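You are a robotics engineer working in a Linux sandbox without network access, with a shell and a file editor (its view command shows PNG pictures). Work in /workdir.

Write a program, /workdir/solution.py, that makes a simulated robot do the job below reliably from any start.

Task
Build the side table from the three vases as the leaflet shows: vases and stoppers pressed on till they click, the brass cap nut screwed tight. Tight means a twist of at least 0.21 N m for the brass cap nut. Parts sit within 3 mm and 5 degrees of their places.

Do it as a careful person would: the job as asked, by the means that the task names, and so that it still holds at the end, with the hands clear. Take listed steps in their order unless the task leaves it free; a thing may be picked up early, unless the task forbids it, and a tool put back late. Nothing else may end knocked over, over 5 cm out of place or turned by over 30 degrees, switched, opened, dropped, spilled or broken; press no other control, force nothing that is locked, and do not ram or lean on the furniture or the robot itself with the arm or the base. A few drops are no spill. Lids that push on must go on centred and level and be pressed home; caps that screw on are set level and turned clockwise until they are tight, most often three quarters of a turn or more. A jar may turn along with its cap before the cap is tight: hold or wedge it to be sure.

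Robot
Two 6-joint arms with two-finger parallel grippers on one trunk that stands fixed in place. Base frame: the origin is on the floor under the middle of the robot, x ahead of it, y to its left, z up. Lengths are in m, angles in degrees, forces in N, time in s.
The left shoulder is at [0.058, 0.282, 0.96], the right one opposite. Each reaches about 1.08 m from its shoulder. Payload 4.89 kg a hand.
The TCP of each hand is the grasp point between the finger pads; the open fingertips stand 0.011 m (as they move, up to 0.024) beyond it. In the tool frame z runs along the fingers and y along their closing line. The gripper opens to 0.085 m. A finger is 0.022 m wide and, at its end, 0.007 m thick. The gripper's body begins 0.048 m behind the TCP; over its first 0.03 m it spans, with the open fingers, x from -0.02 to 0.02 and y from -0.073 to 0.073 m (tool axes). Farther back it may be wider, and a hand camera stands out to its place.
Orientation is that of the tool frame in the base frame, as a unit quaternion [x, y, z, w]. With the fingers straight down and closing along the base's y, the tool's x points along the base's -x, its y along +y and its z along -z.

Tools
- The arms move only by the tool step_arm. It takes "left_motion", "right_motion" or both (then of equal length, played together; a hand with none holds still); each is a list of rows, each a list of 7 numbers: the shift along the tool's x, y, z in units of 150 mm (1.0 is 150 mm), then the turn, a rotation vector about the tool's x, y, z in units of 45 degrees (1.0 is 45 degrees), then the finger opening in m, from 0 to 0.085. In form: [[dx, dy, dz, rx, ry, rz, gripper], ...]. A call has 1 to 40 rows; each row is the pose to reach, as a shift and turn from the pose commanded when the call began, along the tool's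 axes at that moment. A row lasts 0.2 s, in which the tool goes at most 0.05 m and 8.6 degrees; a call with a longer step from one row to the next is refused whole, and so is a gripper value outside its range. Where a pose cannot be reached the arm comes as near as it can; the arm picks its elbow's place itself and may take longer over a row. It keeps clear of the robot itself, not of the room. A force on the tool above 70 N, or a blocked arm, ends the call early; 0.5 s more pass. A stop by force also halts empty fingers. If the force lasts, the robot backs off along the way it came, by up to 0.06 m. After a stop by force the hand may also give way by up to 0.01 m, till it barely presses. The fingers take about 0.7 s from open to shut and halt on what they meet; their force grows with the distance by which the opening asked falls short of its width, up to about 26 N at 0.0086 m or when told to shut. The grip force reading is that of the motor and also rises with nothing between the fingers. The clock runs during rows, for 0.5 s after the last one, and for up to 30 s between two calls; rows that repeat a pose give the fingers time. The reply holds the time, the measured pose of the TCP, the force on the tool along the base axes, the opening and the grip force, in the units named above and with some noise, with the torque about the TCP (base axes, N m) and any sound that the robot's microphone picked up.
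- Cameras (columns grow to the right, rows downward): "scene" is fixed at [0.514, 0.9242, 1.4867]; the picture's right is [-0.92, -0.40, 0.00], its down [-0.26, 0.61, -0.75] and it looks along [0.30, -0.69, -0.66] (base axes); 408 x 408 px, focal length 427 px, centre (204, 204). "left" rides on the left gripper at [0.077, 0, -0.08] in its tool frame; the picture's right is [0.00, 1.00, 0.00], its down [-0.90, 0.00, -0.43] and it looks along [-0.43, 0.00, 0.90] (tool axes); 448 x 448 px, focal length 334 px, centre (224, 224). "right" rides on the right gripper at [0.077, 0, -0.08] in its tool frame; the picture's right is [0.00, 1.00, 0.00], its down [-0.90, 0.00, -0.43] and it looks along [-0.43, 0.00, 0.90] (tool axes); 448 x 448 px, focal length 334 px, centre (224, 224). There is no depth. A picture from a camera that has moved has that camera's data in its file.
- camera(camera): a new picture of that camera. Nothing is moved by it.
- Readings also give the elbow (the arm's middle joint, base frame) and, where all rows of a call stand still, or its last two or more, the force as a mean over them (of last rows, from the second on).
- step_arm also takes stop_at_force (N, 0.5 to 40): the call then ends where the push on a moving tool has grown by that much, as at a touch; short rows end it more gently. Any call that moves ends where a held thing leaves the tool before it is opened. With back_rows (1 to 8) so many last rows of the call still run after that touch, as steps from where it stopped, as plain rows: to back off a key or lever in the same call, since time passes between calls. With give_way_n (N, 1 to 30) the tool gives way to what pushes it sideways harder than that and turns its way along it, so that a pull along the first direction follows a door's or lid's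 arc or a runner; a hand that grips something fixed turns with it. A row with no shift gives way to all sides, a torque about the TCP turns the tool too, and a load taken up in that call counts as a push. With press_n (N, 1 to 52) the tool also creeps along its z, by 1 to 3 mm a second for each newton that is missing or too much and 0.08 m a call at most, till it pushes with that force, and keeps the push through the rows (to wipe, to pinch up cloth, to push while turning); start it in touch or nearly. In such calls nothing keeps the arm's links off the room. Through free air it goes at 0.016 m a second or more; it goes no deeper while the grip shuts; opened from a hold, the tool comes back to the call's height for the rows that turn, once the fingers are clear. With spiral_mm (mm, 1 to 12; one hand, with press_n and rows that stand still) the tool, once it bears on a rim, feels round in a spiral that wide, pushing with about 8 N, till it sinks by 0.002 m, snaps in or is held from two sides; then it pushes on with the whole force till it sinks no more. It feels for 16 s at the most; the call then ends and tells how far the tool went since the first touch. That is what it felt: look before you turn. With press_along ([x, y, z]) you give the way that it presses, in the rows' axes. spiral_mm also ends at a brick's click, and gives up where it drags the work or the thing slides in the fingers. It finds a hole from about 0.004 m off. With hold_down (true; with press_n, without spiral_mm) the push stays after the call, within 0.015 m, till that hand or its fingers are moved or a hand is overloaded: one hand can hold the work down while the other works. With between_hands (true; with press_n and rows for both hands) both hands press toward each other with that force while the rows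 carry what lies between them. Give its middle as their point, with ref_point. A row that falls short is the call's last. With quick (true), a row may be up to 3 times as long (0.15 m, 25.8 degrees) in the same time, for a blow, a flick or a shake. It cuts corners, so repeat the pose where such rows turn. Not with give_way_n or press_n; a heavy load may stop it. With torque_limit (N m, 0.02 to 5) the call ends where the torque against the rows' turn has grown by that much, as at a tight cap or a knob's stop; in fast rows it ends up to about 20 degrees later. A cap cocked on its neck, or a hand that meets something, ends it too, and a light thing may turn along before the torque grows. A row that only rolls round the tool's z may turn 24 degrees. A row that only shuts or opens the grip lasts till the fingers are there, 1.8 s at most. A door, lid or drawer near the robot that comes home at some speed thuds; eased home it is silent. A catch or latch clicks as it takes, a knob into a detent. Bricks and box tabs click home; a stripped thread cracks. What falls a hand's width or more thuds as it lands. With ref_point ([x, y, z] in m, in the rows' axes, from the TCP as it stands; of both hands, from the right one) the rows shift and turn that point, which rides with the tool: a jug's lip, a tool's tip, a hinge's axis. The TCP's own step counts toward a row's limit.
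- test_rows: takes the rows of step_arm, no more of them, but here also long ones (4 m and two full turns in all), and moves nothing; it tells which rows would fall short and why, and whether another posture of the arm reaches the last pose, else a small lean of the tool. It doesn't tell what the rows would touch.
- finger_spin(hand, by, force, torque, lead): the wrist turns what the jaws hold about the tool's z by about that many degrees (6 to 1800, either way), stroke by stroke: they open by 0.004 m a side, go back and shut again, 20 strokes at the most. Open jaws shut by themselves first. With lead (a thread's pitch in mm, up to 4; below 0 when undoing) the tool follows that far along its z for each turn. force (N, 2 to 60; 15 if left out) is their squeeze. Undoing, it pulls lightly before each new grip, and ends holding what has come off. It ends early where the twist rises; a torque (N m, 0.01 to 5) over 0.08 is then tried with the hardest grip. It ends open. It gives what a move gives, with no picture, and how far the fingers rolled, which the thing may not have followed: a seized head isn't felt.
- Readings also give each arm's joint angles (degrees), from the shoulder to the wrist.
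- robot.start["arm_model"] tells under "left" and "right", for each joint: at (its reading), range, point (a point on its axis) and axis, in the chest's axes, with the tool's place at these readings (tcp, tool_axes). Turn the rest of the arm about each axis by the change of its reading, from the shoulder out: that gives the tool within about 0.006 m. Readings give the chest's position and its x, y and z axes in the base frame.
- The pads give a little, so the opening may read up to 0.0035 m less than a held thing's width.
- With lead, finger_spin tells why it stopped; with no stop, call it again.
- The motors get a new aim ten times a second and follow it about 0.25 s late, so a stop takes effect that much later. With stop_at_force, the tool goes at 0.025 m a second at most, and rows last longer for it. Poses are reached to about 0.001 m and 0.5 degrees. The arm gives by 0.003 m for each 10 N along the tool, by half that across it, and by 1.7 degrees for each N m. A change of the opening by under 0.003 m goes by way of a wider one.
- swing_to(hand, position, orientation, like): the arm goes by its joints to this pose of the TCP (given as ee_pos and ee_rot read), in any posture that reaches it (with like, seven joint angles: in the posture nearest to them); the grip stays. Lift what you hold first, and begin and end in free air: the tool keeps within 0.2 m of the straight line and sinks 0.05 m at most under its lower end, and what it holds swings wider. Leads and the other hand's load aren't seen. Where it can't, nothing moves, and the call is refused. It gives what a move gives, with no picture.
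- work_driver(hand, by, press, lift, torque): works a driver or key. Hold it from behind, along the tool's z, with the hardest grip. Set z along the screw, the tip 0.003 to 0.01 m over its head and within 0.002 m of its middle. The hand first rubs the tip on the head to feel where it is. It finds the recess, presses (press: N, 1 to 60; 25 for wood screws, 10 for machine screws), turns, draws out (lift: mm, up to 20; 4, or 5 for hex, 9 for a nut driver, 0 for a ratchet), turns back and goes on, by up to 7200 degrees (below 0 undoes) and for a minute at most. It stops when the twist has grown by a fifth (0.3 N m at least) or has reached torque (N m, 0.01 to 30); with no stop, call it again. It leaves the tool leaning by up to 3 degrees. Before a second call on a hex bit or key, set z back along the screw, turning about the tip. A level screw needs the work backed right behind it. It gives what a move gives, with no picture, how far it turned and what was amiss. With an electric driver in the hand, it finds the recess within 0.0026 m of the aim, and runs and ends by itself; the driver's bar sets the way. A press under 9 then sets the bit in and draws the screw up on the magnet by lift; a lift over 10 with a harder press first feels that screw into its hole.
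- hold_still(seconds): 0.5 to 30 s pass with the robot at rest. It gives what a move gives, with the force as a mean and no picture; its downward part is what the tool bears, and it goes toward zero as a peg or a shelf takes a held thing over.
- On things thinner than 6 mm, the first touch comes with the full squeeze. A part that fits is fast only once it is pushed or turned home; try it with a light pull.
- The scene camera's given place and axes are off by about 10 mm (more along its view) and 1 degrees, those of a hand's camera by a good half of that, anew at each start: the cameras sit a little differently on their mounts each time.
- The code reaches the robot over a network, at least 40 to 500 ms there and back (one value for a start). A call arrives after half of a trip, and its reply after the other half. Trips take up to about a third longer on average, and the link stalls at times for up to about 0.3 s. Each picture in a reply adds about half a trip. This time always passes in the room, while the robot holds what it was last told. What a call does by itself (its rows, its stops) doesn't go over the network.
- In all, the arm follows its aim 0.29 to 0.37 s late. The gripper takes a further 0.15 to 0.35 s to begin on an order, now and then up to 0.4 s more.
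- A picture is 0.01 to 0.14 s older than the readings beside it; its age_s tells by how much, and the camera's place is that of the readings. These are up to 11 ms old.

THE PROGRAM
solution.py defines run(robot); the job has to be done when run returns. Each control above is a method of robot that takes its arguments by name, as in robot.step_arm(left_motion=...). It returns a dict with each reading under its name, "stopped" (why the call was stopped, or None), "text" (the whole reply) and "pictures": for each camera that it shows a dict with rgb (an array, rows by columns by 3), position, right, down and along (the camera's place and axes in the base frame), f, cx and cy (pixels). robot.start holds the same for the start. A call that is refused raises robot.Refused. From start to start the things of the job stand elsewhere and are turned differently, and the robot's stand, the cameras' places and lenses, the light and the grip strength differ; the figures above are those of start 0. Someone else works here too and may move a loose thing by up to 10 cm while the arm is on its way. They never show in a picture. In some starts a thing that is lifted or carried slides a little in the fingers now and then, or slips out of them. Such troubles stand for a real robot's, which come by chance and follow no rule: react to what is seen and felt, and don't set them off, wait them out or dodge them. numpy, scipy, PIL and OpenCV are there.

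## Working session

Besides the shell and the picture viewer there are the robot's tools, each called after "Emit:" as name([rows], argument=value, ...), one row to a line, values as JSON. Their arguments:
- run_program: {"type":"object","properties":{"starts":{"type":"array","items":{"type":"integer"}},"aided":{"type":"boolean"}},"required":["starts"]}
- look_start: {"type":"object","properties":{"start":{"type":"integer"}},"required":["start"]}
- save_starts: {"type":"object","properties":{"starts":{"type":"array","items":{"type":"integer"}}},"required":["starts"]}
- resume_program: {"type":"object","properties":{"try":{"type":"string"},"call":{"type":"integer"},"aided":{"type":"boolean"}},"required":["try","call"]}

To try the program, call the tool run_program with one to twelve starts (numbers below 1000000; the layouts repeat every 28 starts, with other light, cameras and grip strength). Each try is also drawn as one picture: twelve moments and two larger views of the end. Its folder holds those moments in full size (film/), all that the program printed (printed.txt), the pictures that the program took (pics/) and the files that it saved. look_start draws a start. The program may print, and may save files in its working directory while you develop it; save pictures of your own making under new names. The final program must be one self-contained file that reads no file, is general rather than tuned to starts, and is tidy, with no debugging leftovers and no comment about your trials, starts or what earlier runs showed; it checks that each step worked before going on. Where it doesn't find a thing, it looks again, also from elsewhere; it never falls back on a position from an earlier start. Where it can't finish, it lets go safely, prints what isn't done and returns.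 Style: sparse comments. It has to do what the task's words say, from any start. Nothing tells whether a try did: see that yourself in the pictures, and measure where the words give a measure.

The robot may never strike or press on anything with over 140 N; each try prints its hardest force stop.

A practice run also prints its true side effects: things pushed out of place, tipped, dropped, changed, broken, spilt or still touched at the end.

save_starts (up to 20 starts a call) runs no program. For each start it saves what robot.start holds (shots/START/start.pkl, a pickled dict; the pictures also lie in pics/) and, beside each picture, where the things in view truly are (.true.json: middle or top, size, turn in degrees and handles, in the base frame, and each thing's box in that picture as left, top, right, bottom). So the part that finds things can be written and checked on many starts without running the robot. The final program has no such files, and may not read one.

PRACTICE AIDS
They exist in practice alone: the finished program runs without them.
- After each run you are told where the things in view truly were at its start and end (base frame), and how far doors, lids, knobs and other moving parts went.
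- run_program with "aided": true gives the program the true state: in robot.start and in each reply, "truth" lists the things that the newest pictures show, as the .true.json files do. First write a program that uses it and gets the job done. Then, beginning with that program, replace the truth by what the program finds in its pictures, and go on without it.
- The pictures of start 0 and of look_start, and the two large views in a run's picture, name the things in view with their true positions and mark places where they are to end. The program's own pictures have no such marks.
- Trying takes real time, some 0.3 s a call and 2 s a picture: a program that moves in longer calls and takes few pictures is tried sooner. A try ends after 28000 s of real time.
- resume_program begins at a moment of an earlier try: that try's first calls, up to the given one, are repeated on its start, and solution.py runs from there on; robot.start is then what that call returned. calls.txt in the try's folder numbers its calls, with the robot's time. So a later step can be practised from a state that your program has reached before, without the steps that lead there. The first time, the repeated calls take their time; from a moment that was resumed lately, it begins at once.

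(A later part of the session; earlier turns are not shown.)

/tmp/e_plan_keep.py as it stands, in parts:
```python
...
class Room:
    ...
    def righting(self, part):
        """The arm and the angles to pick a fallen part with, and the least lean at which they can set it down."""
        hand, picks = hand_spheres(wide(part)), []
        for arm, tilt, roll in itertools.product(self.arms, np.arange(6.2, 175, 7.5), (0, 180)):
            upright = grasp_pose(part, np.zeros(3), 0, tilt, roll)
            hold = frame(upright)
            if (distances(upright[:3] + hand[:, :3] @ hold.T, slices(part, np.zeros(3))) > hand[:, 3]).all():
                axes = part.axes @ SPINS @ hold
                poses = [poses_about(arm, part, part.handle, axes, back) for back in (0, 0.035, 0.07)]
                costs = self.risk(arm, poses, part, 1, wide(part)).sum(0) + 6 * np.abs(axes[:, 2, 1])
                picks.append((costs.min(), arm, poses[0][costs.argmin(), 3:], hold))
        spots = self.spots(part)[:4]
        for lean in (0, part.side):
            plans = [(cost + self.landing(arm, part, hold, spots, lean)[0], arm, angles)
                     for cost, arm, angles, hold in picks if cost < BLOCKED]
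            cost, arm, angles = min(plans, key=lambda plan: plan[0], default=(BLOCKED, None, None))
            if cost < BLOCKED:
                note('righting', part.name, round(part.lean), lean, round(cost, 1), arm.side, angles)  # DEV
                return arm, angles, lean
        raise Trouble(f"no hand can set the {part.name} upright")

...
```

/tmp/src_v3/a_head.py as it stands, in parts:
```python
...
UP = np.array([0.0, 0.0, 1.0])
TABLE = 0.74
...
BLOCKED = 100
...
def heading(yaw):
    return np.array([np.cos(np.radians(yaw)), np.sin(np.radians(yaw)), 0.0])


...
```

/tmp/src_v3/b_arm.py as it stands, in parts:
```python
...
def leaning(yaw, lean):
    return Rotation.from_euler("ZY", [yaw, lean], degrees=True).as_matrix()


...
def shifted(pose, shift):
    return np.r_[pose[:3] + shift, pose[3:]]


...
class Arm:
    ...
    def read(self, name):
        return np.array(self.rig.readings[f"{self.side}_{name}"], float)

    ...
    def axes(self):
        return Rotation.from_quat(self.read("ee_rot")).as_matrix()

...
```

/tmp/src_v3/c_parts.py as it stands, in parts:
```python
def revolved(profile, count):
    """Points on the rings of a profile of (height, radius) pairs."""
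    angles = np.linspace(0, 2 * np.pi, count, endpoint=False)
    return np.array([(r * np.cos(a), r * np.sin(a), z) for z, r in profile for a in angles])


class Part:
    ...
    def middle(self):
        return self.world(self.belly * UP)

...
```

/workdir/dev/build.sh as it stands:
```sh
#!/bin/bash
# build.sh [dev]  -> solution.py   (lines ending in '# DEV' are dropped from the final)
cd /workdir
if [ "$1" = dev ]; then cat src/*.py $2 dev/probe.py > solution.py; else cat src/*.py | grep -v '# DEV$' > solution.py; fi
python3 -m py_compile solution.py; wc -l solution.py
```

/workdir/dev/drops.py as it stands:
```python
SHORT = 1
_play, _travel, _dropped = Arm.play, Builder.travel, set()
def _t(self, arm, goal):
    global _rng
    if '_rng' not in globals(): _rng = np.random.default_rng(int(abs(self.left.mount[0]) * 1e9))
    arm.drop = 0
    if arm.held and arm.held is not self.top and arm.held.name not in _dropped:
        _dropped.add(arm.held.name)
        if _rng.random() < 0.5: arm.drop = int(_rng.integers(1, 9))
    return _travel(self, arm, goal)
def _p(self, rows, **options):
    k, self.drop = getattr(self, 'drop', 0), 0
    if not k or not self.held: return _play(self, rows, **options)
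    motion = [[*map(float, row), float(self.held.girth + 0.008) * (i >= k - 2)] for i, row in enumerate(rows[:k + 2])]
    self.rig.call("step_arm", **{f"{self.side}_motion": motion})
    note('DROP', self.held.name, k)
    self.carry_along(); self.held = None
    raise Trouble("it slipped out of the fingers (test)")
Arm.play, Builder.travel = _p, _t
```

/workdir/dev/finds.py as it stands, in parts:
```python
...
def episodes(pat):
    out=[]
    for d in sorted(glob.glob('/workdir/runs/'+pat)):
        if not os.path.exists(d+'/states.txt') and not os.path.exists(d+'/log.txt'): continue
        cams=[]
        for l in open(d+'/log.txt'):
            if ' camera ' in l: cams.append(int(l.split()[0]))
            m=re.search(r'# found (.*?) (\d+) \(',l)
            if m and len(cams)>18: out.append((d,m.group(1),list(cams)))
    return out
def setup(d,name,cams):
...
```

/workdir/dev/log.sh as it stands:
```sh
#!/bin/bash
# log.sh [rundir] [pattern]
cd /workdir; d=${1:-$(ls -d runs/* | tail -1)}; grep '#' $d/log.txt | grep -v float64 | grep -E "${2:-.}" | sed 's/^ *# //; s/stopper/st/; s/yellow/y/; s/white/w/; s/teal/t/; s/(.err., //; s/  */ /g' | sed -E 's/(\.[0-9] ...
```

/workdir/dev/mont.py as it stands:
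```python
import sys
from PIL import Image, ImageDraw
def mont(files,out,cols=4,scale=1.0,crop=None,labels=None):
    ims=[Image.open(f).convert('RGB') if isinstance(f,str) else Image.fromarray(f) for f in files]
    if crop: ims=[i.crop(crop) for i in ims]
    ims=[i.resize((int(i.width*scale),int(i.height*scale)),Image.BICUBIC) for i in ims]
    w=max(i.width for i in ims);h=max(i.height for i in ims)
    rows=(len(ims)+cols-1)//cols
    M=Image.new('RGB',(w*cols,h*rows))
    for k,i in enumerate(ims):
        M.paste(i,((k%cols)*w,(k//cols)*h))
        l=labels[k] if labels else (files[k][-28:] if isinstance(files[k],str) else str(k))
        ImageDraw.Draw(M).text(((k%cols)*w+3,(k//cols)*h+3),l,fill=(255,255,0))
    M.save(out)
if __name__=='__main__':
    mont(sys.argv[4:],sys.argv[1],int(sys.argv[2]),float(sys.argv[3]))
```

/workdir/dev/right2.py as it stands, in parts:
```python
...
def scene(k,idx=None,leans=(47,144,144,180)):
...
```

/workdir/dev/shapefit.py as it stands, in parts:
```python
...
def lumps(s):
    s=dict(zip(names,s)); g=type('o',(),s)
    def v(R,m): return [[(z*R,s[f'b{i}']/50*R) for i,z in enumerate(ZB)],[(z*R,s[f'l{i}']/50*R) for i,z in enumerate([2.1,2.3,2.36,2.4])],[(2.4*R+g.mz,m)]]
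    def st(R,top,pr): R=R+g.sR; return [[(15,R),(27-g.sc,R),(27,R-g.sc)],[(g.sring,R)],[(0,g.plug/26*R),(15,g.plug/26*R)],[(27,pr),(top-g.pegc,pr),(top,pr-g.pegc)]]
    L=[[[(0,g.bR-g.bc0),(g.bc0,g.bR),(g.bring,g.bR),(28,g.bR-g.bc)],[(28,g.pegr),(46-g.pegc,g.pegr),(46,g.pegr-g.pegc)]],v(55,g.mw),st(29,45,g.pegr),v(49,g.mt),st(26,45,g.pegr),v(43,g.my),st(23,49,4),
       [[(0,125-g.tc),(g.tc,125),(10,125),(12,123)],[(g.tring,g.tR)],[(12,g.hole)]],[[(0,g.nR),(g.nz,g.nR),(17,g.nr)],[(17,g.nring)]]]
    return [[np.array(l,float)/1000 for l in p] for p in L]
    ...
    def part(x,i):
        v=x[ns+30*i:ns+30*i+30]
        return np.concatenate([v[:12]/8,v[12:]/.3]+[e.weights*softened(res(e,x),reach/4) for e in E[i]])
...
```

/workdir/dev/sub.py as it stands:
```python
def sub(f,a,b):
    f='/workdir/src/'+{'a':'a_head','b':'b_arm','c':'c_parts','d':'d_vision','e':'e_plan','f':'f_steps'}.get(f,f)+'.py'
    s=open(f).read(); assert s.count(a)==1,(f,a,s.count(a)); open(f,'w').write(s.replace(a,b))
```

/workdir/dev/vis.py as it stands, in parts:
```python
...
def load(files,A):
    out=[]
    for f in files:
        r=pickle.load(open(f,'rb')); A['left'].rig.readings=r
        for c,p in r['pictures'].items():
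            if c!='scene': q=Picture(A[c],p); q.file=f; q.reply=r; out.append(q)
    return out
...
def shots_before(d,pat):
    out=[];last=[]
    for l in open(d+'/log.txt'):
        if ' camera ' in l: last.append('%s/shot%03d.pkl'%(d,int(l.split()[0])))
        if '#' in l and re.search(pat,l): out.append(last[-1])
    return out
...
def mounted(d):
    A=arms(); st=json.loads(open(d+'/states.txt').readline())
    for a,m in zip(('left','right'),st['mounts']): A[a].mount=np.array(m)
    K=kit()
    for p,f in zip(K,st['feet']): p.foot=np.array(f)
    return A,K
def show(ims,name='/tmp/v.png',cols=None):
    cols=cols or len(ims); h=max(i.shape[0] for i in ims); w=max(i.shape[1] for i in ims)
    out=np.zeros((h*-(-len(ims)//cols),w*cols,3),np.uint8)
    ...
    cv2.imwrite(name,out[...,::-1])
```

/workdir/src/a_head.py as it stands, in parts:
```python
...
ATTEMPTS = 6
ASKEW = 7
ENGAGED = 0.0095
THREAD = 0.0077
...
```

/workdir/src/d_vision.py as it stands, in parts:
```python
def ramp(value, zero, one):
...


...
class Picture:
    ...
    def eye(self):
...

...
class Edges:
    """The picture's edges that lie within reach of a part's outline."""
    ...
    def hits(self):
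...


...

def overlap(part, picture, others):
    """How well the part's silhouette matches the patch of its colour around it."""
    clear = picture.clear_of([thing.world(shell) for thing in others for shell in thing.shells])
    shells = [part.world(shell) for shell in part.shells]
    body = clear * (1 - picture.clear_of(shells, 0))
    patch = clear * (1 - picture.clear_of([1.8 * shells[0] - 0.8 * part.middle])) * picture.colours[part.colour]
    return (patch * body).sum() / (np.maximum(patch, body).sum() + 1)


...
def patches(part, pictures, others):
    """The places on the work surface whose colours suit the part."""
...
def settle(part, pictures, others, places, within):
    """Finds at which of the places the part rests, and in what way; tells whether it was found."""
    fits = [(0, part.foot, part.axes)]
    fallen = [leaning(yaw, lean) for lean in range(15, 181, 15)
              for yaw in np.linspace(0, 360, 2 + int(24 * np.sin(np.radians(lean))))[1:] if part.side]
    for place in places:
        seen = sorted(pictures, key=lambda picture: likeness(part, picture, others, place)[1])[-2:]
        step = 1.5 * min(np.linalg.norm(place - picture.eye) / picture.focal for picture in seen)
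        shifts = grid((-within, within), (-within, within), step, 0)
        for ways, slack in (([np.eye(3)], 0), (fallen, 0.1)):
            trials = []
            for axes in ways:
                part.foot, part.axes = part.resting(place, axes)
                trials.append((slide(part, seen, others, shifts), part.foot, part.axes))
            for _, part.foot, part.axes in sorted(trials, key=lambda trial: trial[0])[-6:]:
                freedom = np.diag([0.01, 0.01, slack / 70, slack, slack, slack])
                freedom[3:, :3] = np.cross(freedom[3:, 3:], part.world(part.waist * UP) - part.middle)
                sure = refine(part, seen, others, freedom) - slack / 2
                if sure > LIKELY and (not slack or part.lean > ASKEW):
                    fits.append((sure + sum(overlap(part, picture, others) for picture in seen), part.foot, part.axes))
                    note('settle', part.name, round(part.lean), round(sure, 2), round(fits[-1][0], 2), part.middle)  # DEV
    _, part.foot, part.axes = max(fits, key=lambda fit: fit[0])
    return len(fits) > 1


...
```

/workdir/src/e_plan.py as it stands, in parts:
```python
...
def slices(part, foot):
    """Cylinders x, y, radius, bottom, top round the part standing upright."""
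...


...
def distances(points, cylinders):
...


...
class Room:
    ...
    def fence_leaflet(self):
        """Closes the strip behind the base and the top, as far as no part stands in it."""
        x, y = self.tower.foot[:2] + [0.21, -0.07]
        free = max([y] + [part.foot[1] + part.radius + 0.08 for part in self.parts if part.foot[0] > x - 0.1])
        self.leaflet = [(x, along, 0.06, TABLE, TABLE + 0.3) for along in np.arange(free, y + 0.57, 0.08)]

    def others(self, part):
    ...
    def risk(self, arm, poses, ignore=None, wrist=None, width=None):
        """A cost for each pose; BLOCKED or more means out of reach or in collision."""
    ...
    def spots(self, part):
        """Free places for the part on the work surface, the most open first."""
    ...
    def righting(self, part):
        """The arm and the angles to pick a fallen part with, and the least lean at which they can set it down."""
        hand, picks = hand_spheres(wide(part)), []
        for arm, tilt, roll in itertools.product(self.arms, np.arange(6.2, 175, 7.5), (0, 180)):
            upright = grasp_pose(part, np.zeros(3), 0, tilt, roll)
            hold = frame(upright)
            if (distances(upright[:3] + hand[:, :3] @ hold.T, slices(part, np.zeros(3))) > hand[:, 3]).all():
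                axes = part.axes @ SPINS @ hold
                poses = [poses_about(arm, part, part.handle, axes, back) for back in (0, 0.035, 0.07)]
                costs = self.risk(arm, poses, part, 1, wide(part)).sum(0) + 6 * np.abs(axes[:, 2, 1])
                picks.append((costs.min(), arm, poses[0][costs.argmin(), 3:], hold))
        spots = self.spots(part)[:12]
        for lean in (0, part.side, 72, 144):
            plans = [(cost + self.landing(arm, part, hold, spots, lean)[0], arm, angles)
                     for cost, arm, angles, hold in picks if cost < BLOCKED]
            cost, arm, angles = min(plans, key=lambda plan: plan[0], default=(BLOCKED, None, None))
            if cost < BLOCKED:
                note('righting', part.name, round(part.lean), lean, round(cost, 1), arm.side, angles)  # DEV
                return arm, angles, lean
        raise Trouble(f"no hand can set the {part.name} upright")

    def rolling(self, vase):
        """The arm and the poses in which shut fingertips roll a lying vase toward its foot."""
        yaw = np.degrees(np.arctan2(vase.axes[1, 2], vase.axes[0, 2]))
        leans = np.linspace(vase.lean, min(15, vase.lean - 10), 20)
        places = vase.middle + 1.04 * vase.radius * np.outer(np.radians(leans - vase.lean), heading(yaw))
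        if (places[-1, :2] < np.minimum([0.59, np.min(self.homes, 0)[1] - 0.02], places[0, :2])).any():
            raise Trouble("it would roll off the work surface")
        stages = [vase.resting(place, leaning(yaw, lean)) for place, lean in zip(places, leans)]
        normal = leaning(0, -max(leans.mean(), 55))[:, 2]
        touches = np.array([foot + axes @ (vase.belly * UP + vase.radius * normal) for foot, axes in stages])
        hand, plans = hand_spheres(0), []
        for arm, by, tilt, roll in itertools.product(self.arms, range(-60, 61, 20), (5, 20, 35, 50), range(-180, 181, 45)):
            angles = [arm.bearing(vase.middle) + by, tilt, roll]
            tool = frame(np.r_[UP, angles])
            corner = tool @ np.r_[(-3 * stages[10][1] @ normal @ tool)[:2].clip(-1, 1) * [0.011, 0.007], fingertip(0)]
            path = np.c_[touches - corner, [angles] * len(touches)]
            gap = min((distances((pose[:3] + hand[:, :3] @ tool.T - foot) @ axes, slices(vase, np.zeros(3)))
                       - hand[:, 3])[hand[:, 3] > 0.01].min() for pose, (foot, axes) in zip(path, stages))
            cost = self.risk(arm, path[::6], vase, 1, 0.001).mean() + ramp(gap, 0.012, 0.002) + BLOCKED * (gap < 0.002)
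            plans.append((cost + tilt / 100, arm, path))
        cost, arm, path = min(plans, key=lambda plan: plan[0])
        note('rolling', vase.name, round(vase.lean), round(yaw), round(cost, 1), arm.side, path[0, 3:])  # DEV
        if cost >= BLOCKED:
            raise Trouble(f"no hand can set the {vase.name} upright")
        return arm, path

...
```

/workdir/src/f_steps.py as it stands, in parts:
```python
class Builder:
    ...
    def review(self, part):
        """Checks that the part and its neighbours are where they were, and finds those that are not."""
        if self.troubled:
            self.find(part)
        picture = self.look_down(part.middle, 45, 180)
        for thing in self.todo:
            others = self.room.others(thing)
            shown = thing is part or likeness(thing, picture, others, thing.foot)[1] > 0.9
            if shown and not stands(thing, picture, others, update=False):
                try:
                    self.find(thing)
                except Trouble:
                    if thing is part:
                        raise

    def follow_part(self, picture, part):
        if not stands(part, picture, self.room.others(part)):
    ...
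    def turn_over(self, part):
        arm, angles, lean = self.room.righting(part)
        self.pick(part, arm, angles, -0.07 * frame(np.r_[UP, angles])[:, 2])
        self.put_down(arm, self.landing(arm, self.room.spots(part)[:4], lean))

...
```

```bash
cd /workdir && cp /tmp/e_plan_keep.py src/e_plan.py && python3 - <<'E'
exec(open('dev/sub.py').read())
sub('e','''        spots = self.spots(part)[:4]
        for lean in (0, part.side):
''','''        spots = self.spots(part)[:12]
        for lean in (0, part.side, TIPPING):
''')
sub('f','self.room.spots(part)[:4]','self.room.spots(part)[:12]')
sub('a','ASKEW = 7\n','ASKEW, TIPPING = 7, 72\n')
sub('e','''[part.foot[1] + part.radius + 0.08 for part in self.parts if part.foot[0] > x - 0.1]''','''[part.middle[1] + part.radius + 0.08 for part in self.parts if part.middle[0] > x - 0.1]''')
sub('e','''            cost = self.risk(arm, path[::6], vase, 1, 0.001).mean() + ramp(gap, 0.012, 0.002) + BLOCKED * (gap < 0.002)
            plans.append((cost + tilt / 100, arm, path))
''','''            cost = self.risk(arm, [shifted(path[0], 0.04 * UP), *path[::6]], vase, 1, 0.001).max()
            plans.append((cost + ramp(gap, 0.012, 0.002) + BLOCKED * (gap < 0.002) + tilt / 100, arm, path))
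''')
sub('f','''                    if thing is part:
                        raise
''','''                    if thing is part:
                        raise
        self.room.fence_leaflet()
''')
sub('d','''    fallen = [leaning(yaw, lean) for lean in range(15, 181, 15)
              for yaw in np.linspace(0, 360, 2 + int(24 * np.sin(np.radians(lean))))[1:] if part.side]
''','''    tipped, upended = ([leaning(yaw, lean) for lean in range(least, least + 90, 15) if part.side
                        for yaw in np.linspace(0, 360, 2 + int(24 * np.sin(np.radians(lean))))[1:]] for least in (15, 105))
''')
sub('d','''(([np.eye(3)], 0), (fallen, 0.1))''','''(([np.eye(3)], 0), (tipped, 0.1), (upended, 0.1))''')
sub('d','''trial[0])[-6:]''','''trial[0])[-4:]''')
s=open('dev/drops.py').read().replace("if '_rng' not in globals():","if '_rng' not in globals() and arm.held:").replace("_rng.integers(1, 9)","_rng.integers(1, 6)")
open('dev/drops.py','w').write(s)
E
python3 dev/finds.py '033_start22[0456]' | cut -c1-110 | awk '!s[$1 $3 $4 $6]++'; python3 - <<'E'
import sys; __name__='x'
exec(open('/workdir/dev/right2.py').read())
import collections; C=collections.Counter()
for k in range(84):
    R,v=scene(k,idx=(1,3,5)[k%3],leans=(80,106,106))
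    yaw=np.degrees(np.arctan2(v.axes[1,2],v.axes[0,2])); end=v.middle-1.04*v.radius*np.radians(v.lean)*heading(yaw)
    try: R.rolling(v); r='ok'
    except Trouble as t: r=str(t)[:12]
    ring=revolved(v.lumps[0],16)+np.r_[end[:2],TABLE]
    hit=[o.name.split()[-1] for o in R.others(v) if distances(ring,slices(o,o.foot)).min()==0]
    C[r,tuple(hit)]+=1
print(C)
E
```

```text
   033_start220 88 white stopper  true 127 first (1.0, 126.0, 1.4) then (127, 0.8) True 7s 
XX 033_start224 89 white stopper  true 144 first (1.0, 33.0, 4.7) then (35, 4.2) True 6s 
XX 033_start224 99 white stopper  true 144 first (1.0, 35.0, 4.3) then (35, 3.9) True 6s 
XX 033_start224 109 white stopper  true 144 first (1.0, 32.0, 4.3) then (35, 3.8) True 6s 
XX 033_start224 119 white stopper  true 144 first (1.0, 35.0, 4.1) then (35, 3.9) True 6s 
XX 033_start224 129 white stopper  true 144 first (1.0, 32.0, 4.5) then (34, 3.6) True 6s 
   033_start225 88 white stopper  true 144 first (1.0, 146.0, 0.8) then (145, 0.3) True 6s 
   033_start225 114 white stopper  true  47 first (1.0, 46.0, 1.0) then (46, 1.1) True 6s 
   033_start225 141 white stopper  true   0 first (1.0, 0.0, 1.0) then (0, 1.0) True 6s 
   033_start225 190 teal vase      true   0 first (1.0, 0.0, 0.3) then (0, 0.4) True 15s 
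   033_start225 327 yellow stopper true   0 first (1.0, 0.0, 0.8) then (0, 0.9) True 7s 
XX 033_start226 92 white stopper  true 144 first (1.0, 36.0, 4.7) then (33, 4.3) True 6s 
   033_start226 118 white stopper  true 180 first (1.0, 0.0, 1.5) then (178, 1.0) True 6s 
   033_start226 141 white stopper  true  47 first (1.0, 46.0, 1.1) then (46, 1.5) True 14s 
   033_start226 164 white stopper  true   0 first (1.0, 0.0, 0.6) then (0, 0.6) True 18s 
   033_start226 211 teal vase      true   0 first (1.0, 0.0, 0.2) then (0, 0.3) True 11s 
Counter({('ok', ()): 44, ('no hand can ', ()): 13, ('ok', ('base',)): 8, ('it would rol', ()): 5, ('ok', ('vase',)): 5, ('ok', ('nut',)): 3, ('ok', ('stopper',)): 3, ('it would rol', ('stopper',)): 1, ('ok', ('vase', 'stopper')): 1, ('ok', ('base', 'vase')): 1})
```

```bash
cd /workdir && cat > /tmp/m.py <<'E'
import sys; sys.argv=['x']
__name__='m'
exec(open('/workdir/dev/finds.py').read())
want={('033_start224',89),('033_start226',92),('033_start226',118),('033_start225',88),('033_start225',114),('033_start225',327),('033_start225',141),('032_start10',167)}
_refine=refine
def two(e):
    A,part,others,t,P=setup(*e); res=[]
    def ref(p,seen,o,f):
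        s=_refine(p,seen,o,f); E=[Edges(q,p,o,2) for q in seen]; h=np.concatenate([x.hits() for x in E]); z=np.concatenate([x.points[:,2] for x in E]); r=np.concatenate([np.hypot(*x.points[:,:2].T) for x in E])
        res.append((round(p.lean),round(float(s),2),round(float(sum(overlap(p,q,o) for q in seen)),2),'%d/%d'%(h.sum(),len(h)),'%d/%d'%(h[r<.007].sum(),(r<.007).sum()))); return s
    globals()['refine']=ref
    out='%s %s true %d'%(e[0][-11:],e[1],t['tilt'])
    f=lambda: '\n   '+str([max([r for r in res if lo<=r[0]<hi] or [(0,0,0)],key=lambda r:r[1]+r[2]) for lo,hi in ((0,7),(7,90),(90,181))])
    settle(part,P[:2],others,patches(part,P[:2],others),0.02); out+=f(); res.clear()
    settle(part,P[-2:],others,[np.r_[part.middle[:2],part.rest]],0.009); out+=f()
    return out
for e in episodes('03[23]_*'):
    if (e[0].split('/')[-1],e[2][-1]) in want: print(two(e),flush=True)
E
python3 /tmp/m.py
```

```text
032_start10 teal stopper true 0
   [(4, 1.0, 1.76, '71/72', '0/0'), (0, 0, 0), (149, 0.56, 1.76, '56/104', '0/0')]
   [(0, 0.95, 1.78, '145/153', '30/32'), (0, 0, 0), (157, 0.49, 1.72, '62/129', '0/0')]
33_start224 white stopper true 144
   [(0, 0.54, 1.79, '46/85', '0/0'), (36, 0.96, 1.85, '73/77', '0/0'), (146, 0.8, 1.85, '93/118', '0/0')]
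   [(0, 0.44, 1.7, '73/168', '5/32'), (35, 0.87, 1.82, '122/140', '1/16'), (144, 0.85, 1.81, '142/168', '0/0')]
33_start225 white stopper true 144
   [(0, 0.5, 1.5, '41/80', '0/0'), (32, 0.86, 1.72, '73/85', '0/0'), (146, 0.83, 1.76, '89/109', '0/0')]
   [(0, 0.39, 1.48, '62/159', '3/32'), (29, 0.74, 1.59, '96/129', '0/16'), (145, 0.82, 1.63, '118/146', '0/0')]
33_start225 white stopper true 47
   [(0, 0.32, 1.19, '25/80', '0/0'), (46, 0.95, 1.47, '84/90', '0/0'), (133, 0.56, 1.47, '51/92', '0/0')]
   [(0, 0.2, 1.06, '31/160', '6/32'), (46, 0.9, 1.5, '145/162', '29/32'), (133, 0.5, 1.49, '68/136', '0/4')]
33_start225 white stopper true 0
   [(0, 1.0, 1.73, '76/77', '0/0'), (0, 0, 0), (166, 0.6, 1.8, '62/107', '0/0')]
   [(0, 0.98, 1.69, '156/160', '32/32'), (0, 0, 0), (166, 0.54, 1.75, '72/136', '0/0')]
33_start225 yellow stopper true 0
   [(0, 0.98, 1.83, '59/61', '0/0'), (29, 0.64, 1.73, '40/62', '0/0'), (131, 0.58, 1.78, '44/80', '0/0')]
   [(0, 0.97, 1.81, '131/137', '31/32'), (26, 0.71, 1.78, '63/89', '0/0'), (135, 0.62, 1.79, '71/136', '0/0')]
33_start226 white stopper true 144
   [(0, 0.52, 1.83, '43/85', '0/0'), (36, 0.95, 1.88, '72/76', '0/0'), (135, 0.79, 1.87, '83/107', '0/0')]
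   [(0, 0.46, 1.75, '75/165', '3/32'), (33, 0.83, 1.82, '109/132', '0/16'), (147, 0.74, 1.83, '126/170', '0/0')]
33_start226 white stopper true 180
   [(4, 0.98, 1.86, '76/78', '0/0'), (0, 0, 0), (172, 0.74, 1.85, '81/120', '0/0')]
   [(2, 0.78, 1.76, '129/165', '0/32'), (22, 0.6, 1.7, '78/133', '2/16'), (178, 0.77, 1.75, '126/166', '0/0')]
```

```bash
cd /workdir && python3 - <<'E'
exec(open('dev/sub.py').read())
sub('d','''def overlap(part, picture, others):
    """How well the part's silhouette matches the patch of its colour around it."""
''','''def resemblance(part, picture, others):
    """How well the part's silhouette matches the patch of its colour, and its peg the edges."""
''')
sub('d','''    return (patch * body).sum() / (np.maximum(patch, body).sum() + 1)
''','''    edges = Edges(picture, part, others, 2)
    peg = edges.hits()[edges.points[:, 2] > part.seat + 0.001]
    return (patch * body).sum() / (np.maximum(patch, body).sum() + 1) + (peg - 0.4).sum() / 30
''')
sub('d','sum(overlap(','sum(resemblance(')
s=open('dev/finds.py').read().replace("    return out\ndef setup","    seen=set(); return [e for e,k in zip(out,keys) if not (k in seen or seen.add(k))]\ndef setup").replace("    out=[]\n","    out=[]; keys=[]\n").replace("out.append((d,m.group(1),list(cams)))","out.append((d,m.group(1),list(cams))); keys.append((d,m.group(1),l.split(',')[-2]))")
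open('dev/finds.py','w').write(s)
E
python3 dev/finds.py '03[23]_*' > /tmp/f.txt; grep -c . /tmp/f.txt; grep XX /tmp/f.txt | cut -c1-110
```

```text
47
XX 033_start222 146 white stopper  true 144 first (0.0, 0.0, 742.5) then (0, 742.5) False 20s 
XX 033_start230 102 white stopper  true   0 first (0.0, 0.0, 740.5) then (0, 740.5) False 10s 
```

```bash
cd /workdir && dev/build.sh dev dev/drops.py
```

```text
1530 solution.py
```

Emit:
run_program(starts=[220,221,224,228,232,233,234,235,236,237,238,239], aided=true)

```text
start 220: the program ran to its end; ended at 667 s after 214 calls; force stops 0; side effects: none; picture: runs/034_start220/film.png
truly, at the start (base frame, m): round table base middle [0.783, 0.233, 0.763], turned -97.0 degrees; oak table top middle [0.75, 0.5, 0.796], turned -90.0 degrees; white vase middle [0.887, 0.032, 0.806], turned -77.0 degrees; white stopper middle [0.743, -0.067, 0.762], turned -82.0 degrees; teal vase middle [0.914, -0.117, 0.799], turned -164.0 degrees; teal stopper middle [0.629, 0.034, 0.762], turned -88.0 degrees; yellow vase middle [0.723, 0.045, 0.792], turned -80.0 degrees; yellow stopper middle [0.684, -0.166, 0.764], turned -109.0 degrees; brass cap nut middle [0.663, -0.066, 0.748], turned 125.0 degrees
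truly, at the end (base frame, m): round table base middle [0.783, 0.233, 0.763], turned -97.0 degrees; oak table top middle [0.75, 0.5, 0.796], turned -90.0 degrees; white vase middle [0.784, -0.003, 0.811], turned 39.0 degrees; white stopper middle [0.697, -0.082, 0.763], turned -65.0 degrees; teal vase middle [0.914, -0.124, 0.799], turned -157.0 degrees; teal stopper middle [0.629, 0.034, 0.762], turned -88.0 degrees; yellow vase middle [0.711, 0.063, 0.792], turned -65.0 degrees; yellow stopper middle [0.684, -0.166, 0.764], turned -109.0 degrees; brass cap nut middle [0.662, -0.066, 0.748], turned 125.0 degrees
white vase: it slipped out of the fingers (test)
white vase: it does not stand up
white vase: it does not stand up
white vase: no hand can set the white vase upright
white vase: no hand can set the white vase upright
white vase: no hand can set the white vase upright
Stopped: gave up on the white vase. Not fitted: white vase, white stopper, teal vase, teal stopper, yellow vase, yellow stopper, oak top, cap nut.

start 221: the program ran to its end; ended at 1395 s after 499 calls; force stops 0; side effects: none; picture: runs/034_start221/film.png
truly, at the start (base frame, m): round table base middle [0.752, 0.197, 0.763], turned -86.0 degrees; oak table top middle [0.75, 0.5, 0.796], turned -90.0 degrees; white vase middle [0.961, 0.058, 0.806], turned 125.0 degrees; white stopper middle [0.805, 0.01, 0.762], turned -56.0 degrees; teal vase middle [0.921, -0.12, 0.799], turned 23.0 degrees; teal stopper middle [0.67, -0.075, 0.762], turned 171.0 degrees; yellow vase middle [0.703, -0.185, 0.792], turned 173.0 degrees; yellow stopper middle [0.719, 0.044, 0.764], turned -9.0 degrees; brass cap nut middle [0.603, -0.116, 0.748], turned -134.0 degrees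; leaflet middle [0.994, 0.389, 0.887], turned -85.0 degrees
truly, at the end (base frame, m): round table base middle [0.752, 0.198, 0.763], turned -86.0 degrees; oak table top middle [0.75, 0.5, 0.796], turned -90.0 degrees; white vase middle [0.752, 0.198, 0.834], turned 106.0 degrees; teal vase middle [0.752, 0.198, 0.971], turned 50.0 degrees; teal stopper middle [0.752, 0.198, 1.037], turned -128.0 degrees; yellow vase middle [0.752, 0.198, 1.094], turned -159.0 degrees; brass cap nut middle [0.603, -0.116, 0.748], turned -134.0 degrees
white vase: it slipped out of the fingers (test)
white vase: it does not stand up
white vase: it does not stand up
white stopper: it slipped out of the fingers (test)
teal vase: it slipped out of the fingers (test)
teal stopper: it slipped out of the fingers (test)
yellow stopper: it slipped out of the fingers (test)
yellow stopper: the yellow stopper is nowhere to be seen
yellow stopper: the yellow stopper is nowhere to be seen
yellow stopper: the yellow stopper is nowhere to be seen
yellow stopper: the yellow stopper is nowhere to be seen
yellow stopper: the yellow stopper is nowhere to be seen
Stopped: gave up on the yellow stopper. Not fitted: yellow stopper, oak top, cap nut.

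start 224: the program ran to its end; ended at 1089 s after 451 calls; force stops 0; side effects: none; picture: runs/034_start224/film.png
truly, at the start (base frame, m): round table base middle [0.822, 0.285, 0.763], turned -102.0 degrees; oak table top middle [0.75, 0.55, 0.796], turned -90.0 degrees; white vase middle [0.882, 0.056, 0.806], turned -89.0 degrees; white stopper middle [0.64, 0.049, 0.762], turned -59.0 degrees; teal vase middle [0.853, -0.084, 0.799], turned 159.0 degrees; teal stopper middle [0.732, -0.081, 0.762], turned 115.0 degrees; yellow vase middle [0.751, 0.089, 0.792], turned -8.0 degrees; yellow stopper middle [0.644, -0.047, 0.764], turned 60.0 degrees; brass cap nut middle [0.658, 0.134, 0.748], turned -55.0 degrees
truly, at the end (base frame, m): round table base middle [0.821, 0.285, 0.763], turned -101.0 degrees; oak table top middle [0.821, 0.284, 1.163], turned -101.0 degrees; white vase middle [0.821, 0.285, 0.834], turned -70.0 degrees; white stopper middle [0.821, 0.285, 0.908], turned -37.0 degrees; teal vase middle [0.821, 0.285, 0.971], turned -168.0 degrees; teal stopper middle [0.821, 0.285, 1.037], turned 144.0 degrees; yellow vase middle [0.821, 0.285, 1.094], turned 50.0 degrees; yellow stopper middle [0.821, 0.285, 1.155], turned 81.0 degrees; brass cap nut middle [0.821, 0.285, 1.185], turned -81.0 degrees
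white vase: it slipped out of the fingers (test)
teal vase: it slipped out of the fingers (test)
yellow vase: it slipped out of the fingers (test)
cap nut: it slipped out of the fingers (test)
cap nut: it slipped out of the fingers
cap nut: it slipped out of the fingers
The side table is built.

start 228: the program ran to its end; ended at 1080 s after 455 calls; force stops 0; side effects: none; picture: runs/034_start228/film.png
truly, at the start (base frame, m): round table base middle [0.814, 0.13, 0.763], turned -75.0 degrees; oak table top middle [0.75, 0.4, 0.796], turned -90.0 degrees; white vase middle [0.86, -0.075, 0.806], turned -96.0 degrees; white stopper middle [0.729, -0.18, 0.762], turned -70.0 degrees; teal vase middle [0.998, -0.206, 0.799], turned 167.0 degrees; teal stopper middle [0.818, -0.268, 0.762], turned -151.0 degrees; yellow vase middle [0.735, -0.065, 0.792], turned -90.0 degrees; yellow stopper middle [0.646, -0.174, 0.764], turned 26.0 degrees; brass cap nut middle [0.847, -0.179, 0.748], turned -26.0 degrees; leaflet middle [1.028, 0.297, 0.887], turned -90.0 degrees
truly, at the end (base frame, m): round table base middle [0.814, 0.13, 0.763], turned -75.0 degrees; oak table top middle [0.815, 0.13, 1.163], turned -112.0 degrees; yellow stopper middle [0.814, 0.129, 1.155], turned 50.0 degrees; brass cap nut middle [0.814, 0.129, 1.185], turned 136.0 degrees
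white stopper: it slipped out of the fingers (test)
teal vase: it slipped out of the fingers (test)
teal stopper: it is not where it was
teal stopper: it slipped out of the fingers (test)
yellow vase: it slipped out of the fingers (test)
cap nut: it slipped out of the fingers (test)
The side table is built.

start 232: the program ran to its end; ended at 781 s after 178 calls; force stops 0; side effects: none; picture: runs/034_start232/film.png
truly, at the start (base frame, m): round table base middle [0.784, 0.277, 0.763], turned -93.0 degrees; oak table top middle [0.75, 0.55, 0.796], turned -90.0 degrees; white vase middle [0.947, 0.072, 0.806], turned -74.0 degrees; white stopper middle [0.645, -0.084, 0.762], turned -11.0 degrees; teal vase middle [0.887, -0.087, 0.799], turned 100.0 degrees; teal stopper middle [0.763, -0.05, 0.762], turned 107.0 degrees; yellow vase middle [0.735, 0.092, 0.792], turned -83.0 degrees; yellow stopper middle [0.616, 0.17, 0.764], turned -107.0 degrees; brass cap nut middle [0.627, -0.012, 0.748], turned 128.0 degrees
truly, at the end (base frame, m): round table base middle [0.784, 0.278, 0.763], turned -93.0 degrees; oak table top middle [0.75, 0.55, 0.796], turned -90.0 degrees; white vase middle [0.784, 0.278, 0.834], turned -64.0 degrees; white stopper middle [0.645, -0.084, 0.762], turned -35.0 degrees; teal vase middle [0.887, -0.087, 0.799], turned 100.0 degrees; teal stopper middle [0.791, -0.036, 0.762], turned 96.0 degrees; yellow vase middle [0.735, 0.092, 0.792], turned -83.0 degrees; yellow stopper middle [0.616, 0.17, 0.764], turned -107.0 degrees; brass cap nut middle [0.627, -0.012, 0.748], turned 128.0 degrees
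white stopper: it slipped out of the fingers (test)
white stopper: the white stopper is nowhere to be seen
white stopper: the right arm has no clear pose
white stopper: the white stopper is nowhere to be seen
white stopper: the white stopper is nowhere to be seen
white stopper: the white stopper is nowhere to be seen
Stopped: gave up on the white stopper. Not fitted: white stopper, teal vase, teal stopper, yellow vase, yellow stopper, oak top, cap nut.

start 233: the program ran to its end; ended at 700 s after 331 calls; force stops 0; side effects: none; picture: runs/034_start233/film.png
truly, at the start (base frame, m): round table base middle [0.735, 0.075, 0.763], turned -87.0 degrees; oak table top middle [0.75, 0.35, 0.796], turned -90.0 degrees; white vase middle [0.983, -0.084, 0.806], turned -60.0 degrees; white stopper middle [0.752, -0.21, 0.762], turned -84.0 degrees; teal vase middle [0.854, -0.231, 0.799], turned 96.0 degrees; teal stopper middle [0.741, -0.313, 0.762], turned 179.0 degrees; yellow vase middle [0.661, -0.118, 0.792], turned -88.0 degrees; yellow stopper middle [0.625, -0.246, 0.764], turned -88.0 degrees; brass cap nut middle [0.682, -0.317, 0.748], turned 179.0 degrees
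truly, at the end (base frame, m): round table base middle [0.733, 0.074, 0.763], turned -88.0 degrees; oak table top middle [0.733, 0.074, 1.163], turned -117.0 degrees; white vase middle [0.733, 0.074, 0.834], turned -49.0 degrees; white stopper middle [0.733, 0.074, 0.908], turned -79.0 degrees; teal vase middle [0.733, 0.074, 0.971], turned 120.0 degrees; teal stopper middle [0.733, 0.074, 1.037], turned -152.0 degrees; yellow stopper middle [0.733, 0.074, 1.155], turned -71.0 degrees; brass cap nut middle [0.733, 0.074, 1.185], turned -36.0 degrees
white stopper: it slipped out of the fingers (test)
yellow stopper: it slipped out of the fingers (test)
The side table is built.

start 234: the program ran to its end; ended at 814 s after 368 calls; force stops 0; side effects: none; picture: runs/034_start234/film.png
truly, at the start (base frame, m): round table base middle [0.755, 0.122, 0.763], turned -76.0 degrees; oak table top middle [0.75, 0.4, 0.796], turned -90.0 degrees; white vase middle [0.857, -0.1, 0.806], turned 93.0 degrees; white stopper middle [0.743, -0.16, 0.762], turned -102.0 degrees; teal vase middle [0.882, -0.245, 0.799], turned -2.0 degrees; teal stopper middle [0.779, -0.262, 0.762], turned -105.0 degrees; yellow vase middle [0.735, -0.065, 0.792], turned -90.0 degrees; yellow stopper middle [0.651, -0.137, 0.764], turned -4.0 degrees; brass cap nut middle [0.648, -0.222, 0.748], turned 25.0 degrees; leaflet middle [0.974, 0.231, 0.887], turned -88.0 degrees
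truly, at the end (base frame, m): round table base middle [0.755, 0.122, 0.763], turned -76.0 degrees; oak table top middle [0.75, 0.4, 0.796], turned -90.0 degrees; white vase middle [0.755, 0.122, 0.834], turned 106.0 degrees; white stopper middle [0.755, 0.122, 0.908], turned -138.0 degrees; teal vase middle [0.755, 0.122, 0.971], turned 23.0 degrees; teal stopper middle [0.755, 0.122, 1.037], turned 73.0 degrees; yellow vase middle [0.755, 0.122, 1.094], turned -77.0 degrees; yellow stopper middle [0.666, -0.1, 0.763], turned -23.0 degrees; brass cap nut middle [0.648, -0.222, 0.748], turned 25.0 degrees
teal vase: it slipped out of the fingers (test)
teal stopper: it slipped out of the fingers (test)
yellow stopper: it slipped out of the fingers (test)
yellow stopper: it is not where it was
yellow stopper: it is not where it was
yellow stopper: it is not where it was
yellow stopper: it is not where it was
yellow stopper: it is not where it was
Stopped: gave up on the yellow stopper. Not fitted: yellow stopper, oak top, cap nut.

start 235: the program ran to its end; ended at 256 s after 104 calls; force stops 0; side effects: none; picture: runs/034_start235/film.png
truly, at the start (base frame, m): round table base middle [0.772, 0.128, 0.763], turned -97.0 degrees; oak table top middle [0.75, 0.4, 0.796], turned -90.0 degrees; white vase middle [0.947, -0.08, 0.806], turned -69.0 degrees; white stopper middle [0.649, -0.07, 0.762], turned -9.0 degrees; teal vase middle [0.903, -0.234, 0.799], turned -31.0 degrees; teal stopper middle [0.747, -0.178, 0.762], turned -178.0 degrees; yellow vase middle [0.769, -0.066, 0.792], turned -116.0 degrees; yellow stopper middle [0.666, -0.265, 0.764], turned -42.0 degrees; brass cap nut middle [0.637, -0.165, 0.748], turned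 -141.0 degrees; leaflet middle [1.0, 0.231, 0.887], turned -98.0 degrees
truly, at the end (base frame, m): round table base middle [0.772, 0.128, 0.763], turned -97.0 degrees; oak table top middle [0.75, 0.4, 0.796], turned -90.0 degrees; white vase middle [1.014, -0.062, 0.789], turned -77.0 degrees; white stopper middle [0.649, -0.07, 0.762], turned -9.0 degrees; teal vase middle [0.903, -0.234, 0.799], turned -31.0 degrees; yellow vase middle [0.769, -0.066, 0.792], turned -116.0 degrees; brass cap nut middle [0.637, -0.165, 0.748], turned -141.0 degrees
white vase: it slipped out of the fingers (test)
white vase: no hand can set the white vase upright
white vase: no hand can set the white vase upright
white vase: no hand can set the white vase upright
white vase: no hand can set the white vase upright
white vase: no hand can set the white vase upright
Stopped: gave up on the white vase. Not fitted: white vase, white stopper, teal vase, teal stopper, yellow vase, yellow stopper, oak top, cap nut.

start 236: the program ran to its end; ended at 645 s after 328 calls; force stops 0; side effects: none; picture: runs/034_start236/film.png
truly, at the start (base frame, m): round table base middle [0.746, 0.114, 0.763], turned -82.0 degrees; oak table top middle [0.75, 0.4, 0.796], turned -90.0 degrees; white vase middle [1.006, -0.096, 0.806], turned 159.0 degrees; white stopper middle [0.615, -0.275, 0.762], turned -151.0 degrees; teal vase middle [0.878, -0.252, 0.799], turned -106.0 degrees; teal stopper middle [0.718, -0.201, 0.762], turned 81.0 degrees; yellow vase middle [0.717, -0.089, 0.792], turned -174.0 degrees; yellow stopper middle [0.621, -0.154, 0.764], turned 8.0 degrees; brass cap nut middle [0.629, -0.055, 0.748], turned -147.0 degrees; leaflet middle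 [1.011, 0.238, 0.887], turned -93.0 degrees
truly, at the end (base frame, m): round table base middle [0.746, 0.114, 0.763], turned -82.0 degrees; oak table top middle [0.746, 0.115, 1.163], turned -114.0 degrees; white vase middle [0.746, 0.114, 0.834], turned 177.0 degrees; white stopper middle [0.746, 0.114, 0.908], turned -118.0 degrees; teal vase middle [0.746, 0.114, 0.971], turned -80.0 degrees; teal stopper middle [0.746, 0.114, 1.037], turned 103.0 degrees; yellow vase middle [0.746, 0.114, 1.094], turned -159.0 degrees; yellow stopper middle [0.746, 0.114, 1.155], turned 30.0 degrees; brass cap nut middle [0.746, 0.114, 1.185], turned -4.0 degrees
white vase: it slipped out of the fingers (test)
teal vase: it slipped out of the fingers (test)
The side table is built.

start 237: the program ran to its end; ended at 906 s after 390 calls; force stops 0; side effects: none; picture: runs/034_start237/film.png
truly, at the start (base frame, m): round table base middle [0.806, 0.168, 0.763], turned -98.0 degrees; oak table top middle [0.75, 0.45, 0.796], turned -90.0 degrees; white vase middle [0.883, -0.043, 0.806], turned -90.0 degrees; white stopper middle [1.005, -0.089, 0.762], turned 24.0 degrees; teal vase middle [0.832, -0.183, 0.799], turned -5.0 degrees; teal stopper middle [0.725, -0.197, 0.762], turned -65.0 degrees; yellow vase middle [0.711, -0.035, 0.792], turned -104.0 degrees; yellow stopper middle [0.635, 0.057, 0.764], turned 85.0 degrees; brass cap nut middle [0.645, -0.133, 0.748], turned 105.0 degrees
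truly, at the end (base frame, m): round table base middle [0.805, 0.168, 0.763], turned -98.0 degrees; oak table top middle [0.805, 0.168, 1.163], turned -109.0 degrees; white vase middle [0.805, 0.168, 0.834], turned -69.0 degrees; white stopper middle [0.805, 0.168, 0.908], turned 16.0 degrees; teal vase middle [0.805, 0.168, 0.971], turned 47.0 degrees; teal stopper middle [0.805, 0.168, 1.037], turned -39.0 degrees; yellow vase middle [0.805, 0.168, 1.094], turned -88.0 degrees; yellow stopper middle [0.805, 0.168, 1.155], turned 95.0 degrees; brass cap nut middle [0.805, 0.168, 1.185], turned -92.0 degrees
white stopper: it slipped out of the fingers
teal vase: it slipped out of the fingers (test)
teal stopper: it slipped out of the fingers (test)
cap nut: it slipped out of the fingers (test)
The side table is built.

start 238: the program ran to its end; ended at 617 s after 278 calls; force stops 0; side effects: none; picture: runs/034_start238/film.png
truly, at the start (base frame, m): round table base middle [0.771, 0.217, 0.763], turned -90.0 degrees; oak table top middle [0.75, 0.5, 0.796], turned -90.0 degrees; white vase middle [0.879, 0.035, 0.806], turned -94.0 degrees; white stopper middle [0.643, -0.12, 0.762], turned -178.0 degrees; teal vase middle [0.892, -0.105, 0.799], turned 3.0 degrees; teal stopper middle [0.788, -0.125, 0.762], turned -109.0 degrees; yellow vase middle [0.733, 0.0, 0.792], turned -105.0 degrees; yellow stopper middle [0.591, -0.041, 0.764], turned 145.0 degrees; brass cap nut middle [0.627, 0.046, 0.748], turned -161.0 degrees; leaflet middle [0.988, 0.467, 0.887], turned -88.0 degrees
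truly, at the end (base frame, m): round table base middle [0.771, 0.217, 0.763], turned -91.0 degrees; oak table top middle [0.771, 0.216, 1.163], turned -105.0 degrees; white vase middle [0.771, 0.217, 0.834], turned -92.0 degrees; white stopper middle [0.771, 0.217, 0.908], turned -164.0 degrees; teal vase middle [0.771, 0.217, 0.971], turned 24.0 degrees; yellow stopper middle [0.771, 0.217, 1.155], turned 169.0 degrees; brass cap nut middle [0.771, 0.217, 1.185], turned -23.0 degrees
white stopper: it slipped out of the fingers (test)
The side table is built.

start 239: the program ran to its end; ended at 826 s after 342 calls; force stops 0; side effects: none; picture: runs/034_start239/film.png
truly, at the start (base frame, m): round table base middle [0.795, 0.131, 0.763], turned -95.0 degrees; oak table top middle [0.75, 0.4, 0.796], turned -90.0 degrees; white vase middle [0.945, -0.09, 0.806], turned -7.0 degrees; white stopper middle [0.629, -0.062, 0.762], turned -99.0 degrees; teal vase middle [0.827, -0.248, 0.799], turned -58.0 degrees; teal stopper middle [0.7, -0.162, 0.762], turned -167.0 degrees; yellow vase middle [0.724, -0.062, 0.792], turned -87.0 degrees; yellow stopper middle [0.818, -0.109, 0.764], turned -77.0 degrees; brass cap nut middle [0.62, -0.235, 0.748], turned -106.0 degrees
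truly, at the end (base frame, m): round table base middle [0.795, 0.131, 0.763], turned -95.0 degrees; oak table top middle [0.796, 0.131, 1.163], turned -112.0 degrees; white vase middle [0.795, 0.131, 0.834], turned 11.0 degrees; white stopper middle [0.795, 0.131, 0.908], turned -92.0 degrees; teal vase middle [0.795, 0.131, 0.971], turned -34.0 degrees; teal stopper middle [0.795, 0.131, 1.037], turned -146.0 degrees; yellow vase middle [0.795, 0.131, 1.094], turned -69.0 degrees; yellow stopper middle [0.795, 0.131, 1.155], turned -62.0 degrees; brass cap nut middle [0.795, 0.131, 1.185], turned 60.0 degrees
white vase: it slipped out of the fingers (test)
cap nut: it slipped out of the fingers (test)
The side table is built.
```

```bash
cd /workdir; for s in 220 221 232 234 235; do echo == $s; dev/log.sh runs/034_start$s "found|rolling|righting|TROUBLE|rolled" 100 | sed -E 's/([0-9]\.[0-9]{2})[0-9]+/\1/g; s/, [-0-9.]*\)$//; s/it slipped out of the fingers/slip/' | uniq | head -$([ $s = 221 ] && echo 26 || echo 11); done
```

```text
== 220
TROUBLE slip (test)
found w vase 105 [-1.5, -0.4, 1.1], 106
found t vase 0 [-0.8, 0.4, -0.2], 0
rolling w vase 105 -92 1.8 right [76.26 20. 0. ]
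rolled [-0.00 0.00 -0.01] [ 1. -1. 1.2] [-6.5, 5.6, 1.1], 106
found w vase 108 [-0.8, -0.3, 0.4], 106
rolling w vase 108 -80 2.0 right [75.76 20. 0. ]
rolled [ 0.00 0.00 -0.01] [-0.2 -0.7 0.7] [27.2, -0.3, 0.4], 105
found w vase 106 [-0.1, 0.8, -0.3], 106
rolling w vase 106 -93 1.9 right [76.29 20. 0. ]
rolled [ 0.00 0.00 -0.01] [ 0. -0.4 -0.2] [0.9, 1.8, -0.3], 105
== 221
TROUBLE slip (test)
found w vase 99 [-1.3, -0.0, 1.6], 98
rolling w vase 99 36 20.9 left [10.48 35. 0. ]
rolled [ 0.00 0.00 -0.03] [ 0.4 -0.9 0.1] [-1.3, -0.0, 1.6], 98
found w vase 99 [-0.9, -0.1, 1.9], 98
rolling w vase 99 36 30.5 left [10.48 35. 0. ]
rolled [-0.00 0.00 -0.03] [ 0.6 -0.4 0.6] [-0.9, -0.1, 1.9], 98
found w vase 99 [-1.0, -0.1, 1.7], 98
rolling w vase 99 36 27.0 left [10.48 35. 0. ]
rolled [-0.00 -0.00 -0.03] [ 0.3 1. -0.7] [-1.0, -0.1, 1.7], 98
found w vase 99 [-0.8, -0.2, 1.7], 98
TROUBLE it does not stand up
found w vase 99 [-0.9, -0.0, 1.7], 98
rolling w vase 99 36 29.0 left [10.48 35. 0. ]
rolled [ 0.00 -0.00 -0.03] [0.6 0.8 0.4] [-0.9, -0.0, 1.7], 98
found w vase 99 [-1.0, -0.1, 1.8], 98
rolling w vase 99 36 25.7 left [10.48 35. 0. ]
rolled [ 0.00 -0.00 -0.03] [0.2 0.8 0.5] [-1.0, -0.1, 1.8], 98
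found w vase 99 [-0.8, -0.3, 1.7], 98
rolling w vase 99 36 33.4 left [10.47 35. 0. ]
rolled [-0.00 0.00 -0.02] [ 1.1 0. -1. ] [3.2, 10.7, -0.3], 90
found w vase 81 [-0.1, 0.2, 0.1], 80
TROUBLE it does not stand up
found w vase 81 [-0.4, 0.0, 0.5], 80
rolling w vase 81 22 2.1 left [ 9.47 50. 180. ]
rolled [-0.00 0. 0.00] [ 0.6 -0.2 1.4] [68.6, 28.0, -15.5], 15
== 232
TROUBLE slip (test)
found w st 72 [-0.7, -0.4, -0.5], 71
righting w st 72 0 8.0 right [ 75.12 58.29 174.38]
TROUBLE the w st is nowhere to be seen
found w st 152 [417.2, 327.9, -0.8], 0
TROUBLE the right arm has no clear pose
TROUBLE the w st is nowhere to be seen
== 234
TROUBLE slip (test)
found t vase 102 [1.0, -0.6, 1.9], 112
rolling t vase 102 13 2.1 right [ 3.57 35. 0. ]
rolled [-0.00 0.00 0.00] [-1.6 1. 2.7] [83.0, 18.4, -19.1], 22
found t vase 0 [0.2, -0.4, -0.2], 0
TROUBLE slip (test)
found t st 141 [-0.2, -0.2, 0.2], 141
righting t st 141 50 39.0 right [ 6.70 44.49 3.80]
found t st 50 [0.0, 0.0, 0.4], 50
righting t st 50 0 6.8 left [ 9.96 29.12 180.65]
found t st 0 [0.0, -0.3, 0.5], 0
== 235
TROUBLE slip (test)
found w vase 106 [-1.3, 0.3, 1.7], 106
rolling w vase 106 19 102.3 right [ 12.99 50. -90. ]
TROUBLE no hand can set the w vase upright
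found w vase 106 [-1.2, 0.5, 1.2], 106
rolling w vase 106 19 102.4 right [ 13.00 50. -90. ]
TROUBLE no hand can set the w vase upright
found w vase 106 [-1.0, 0.6, 1.2], 106
rolling w vase 106 19 102.4 right [ 13.01 50. -90. ]
TROUBLE no hand can set the w vase upright
found w vase 106 [-0.9, 0.4, 1.4], 106
```

```bash
cd /workdir && python3 - <<'E'
exec(open('dev/vis.py').read())
ims=[]
for s,pat,k in ((220,'found white vase',0),(221,'found white vase',0),(221,'DROP yellow stopper',None),(232,'DROP white stopper',None),(234,'found yellow stopper',0),(235,'found white vase',0)):
    d='runs/034_start%d'%s
    A,K=mounted(d)
    if k is None:
        L=open(d+'/log.txt').read().split(pat)[1]; n=re.findall(r'\n(\d+) [\d.]+ camera',L)[1]; f='%s/shot%03d.pkl'%(d,int(n))
    else: f=shots_before(d,pat)[k]
    P=load([f],A); print(f,[(t['name'],t['centre'],t['tilt']) for t in P[0].reply['truth'] if t['tilt']>3 and t['name']!='leaflet'])
    ims+=[(p.rgb*255).astype(np.uint8) for p in P]
show(ims,cols=3)
E
```

```text
runs/034_start220/shot063.pkl [('white vase', [0.798, -0.073, 0.789], 106)]
runs/034_start221/shot061.pkl [('white vase', [1.022, 0.129, 0.791], 98)]
runs/034_start221/shot404.pkl [('yellow stopper', [0.761, 0.132, 0.786], 130)]
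runs/034_start232/shot086.pkl [('white stopper', [0.774, -0.082, 0.77], 71)]
runs/034_start234/shot305.pkl [('yellow stopper', [0.666, -0.1, 0.763], 90)]
runs/034_start235/shot061.pkl [('white vase', [1.014, -0.062, 0.789], 106)]
```

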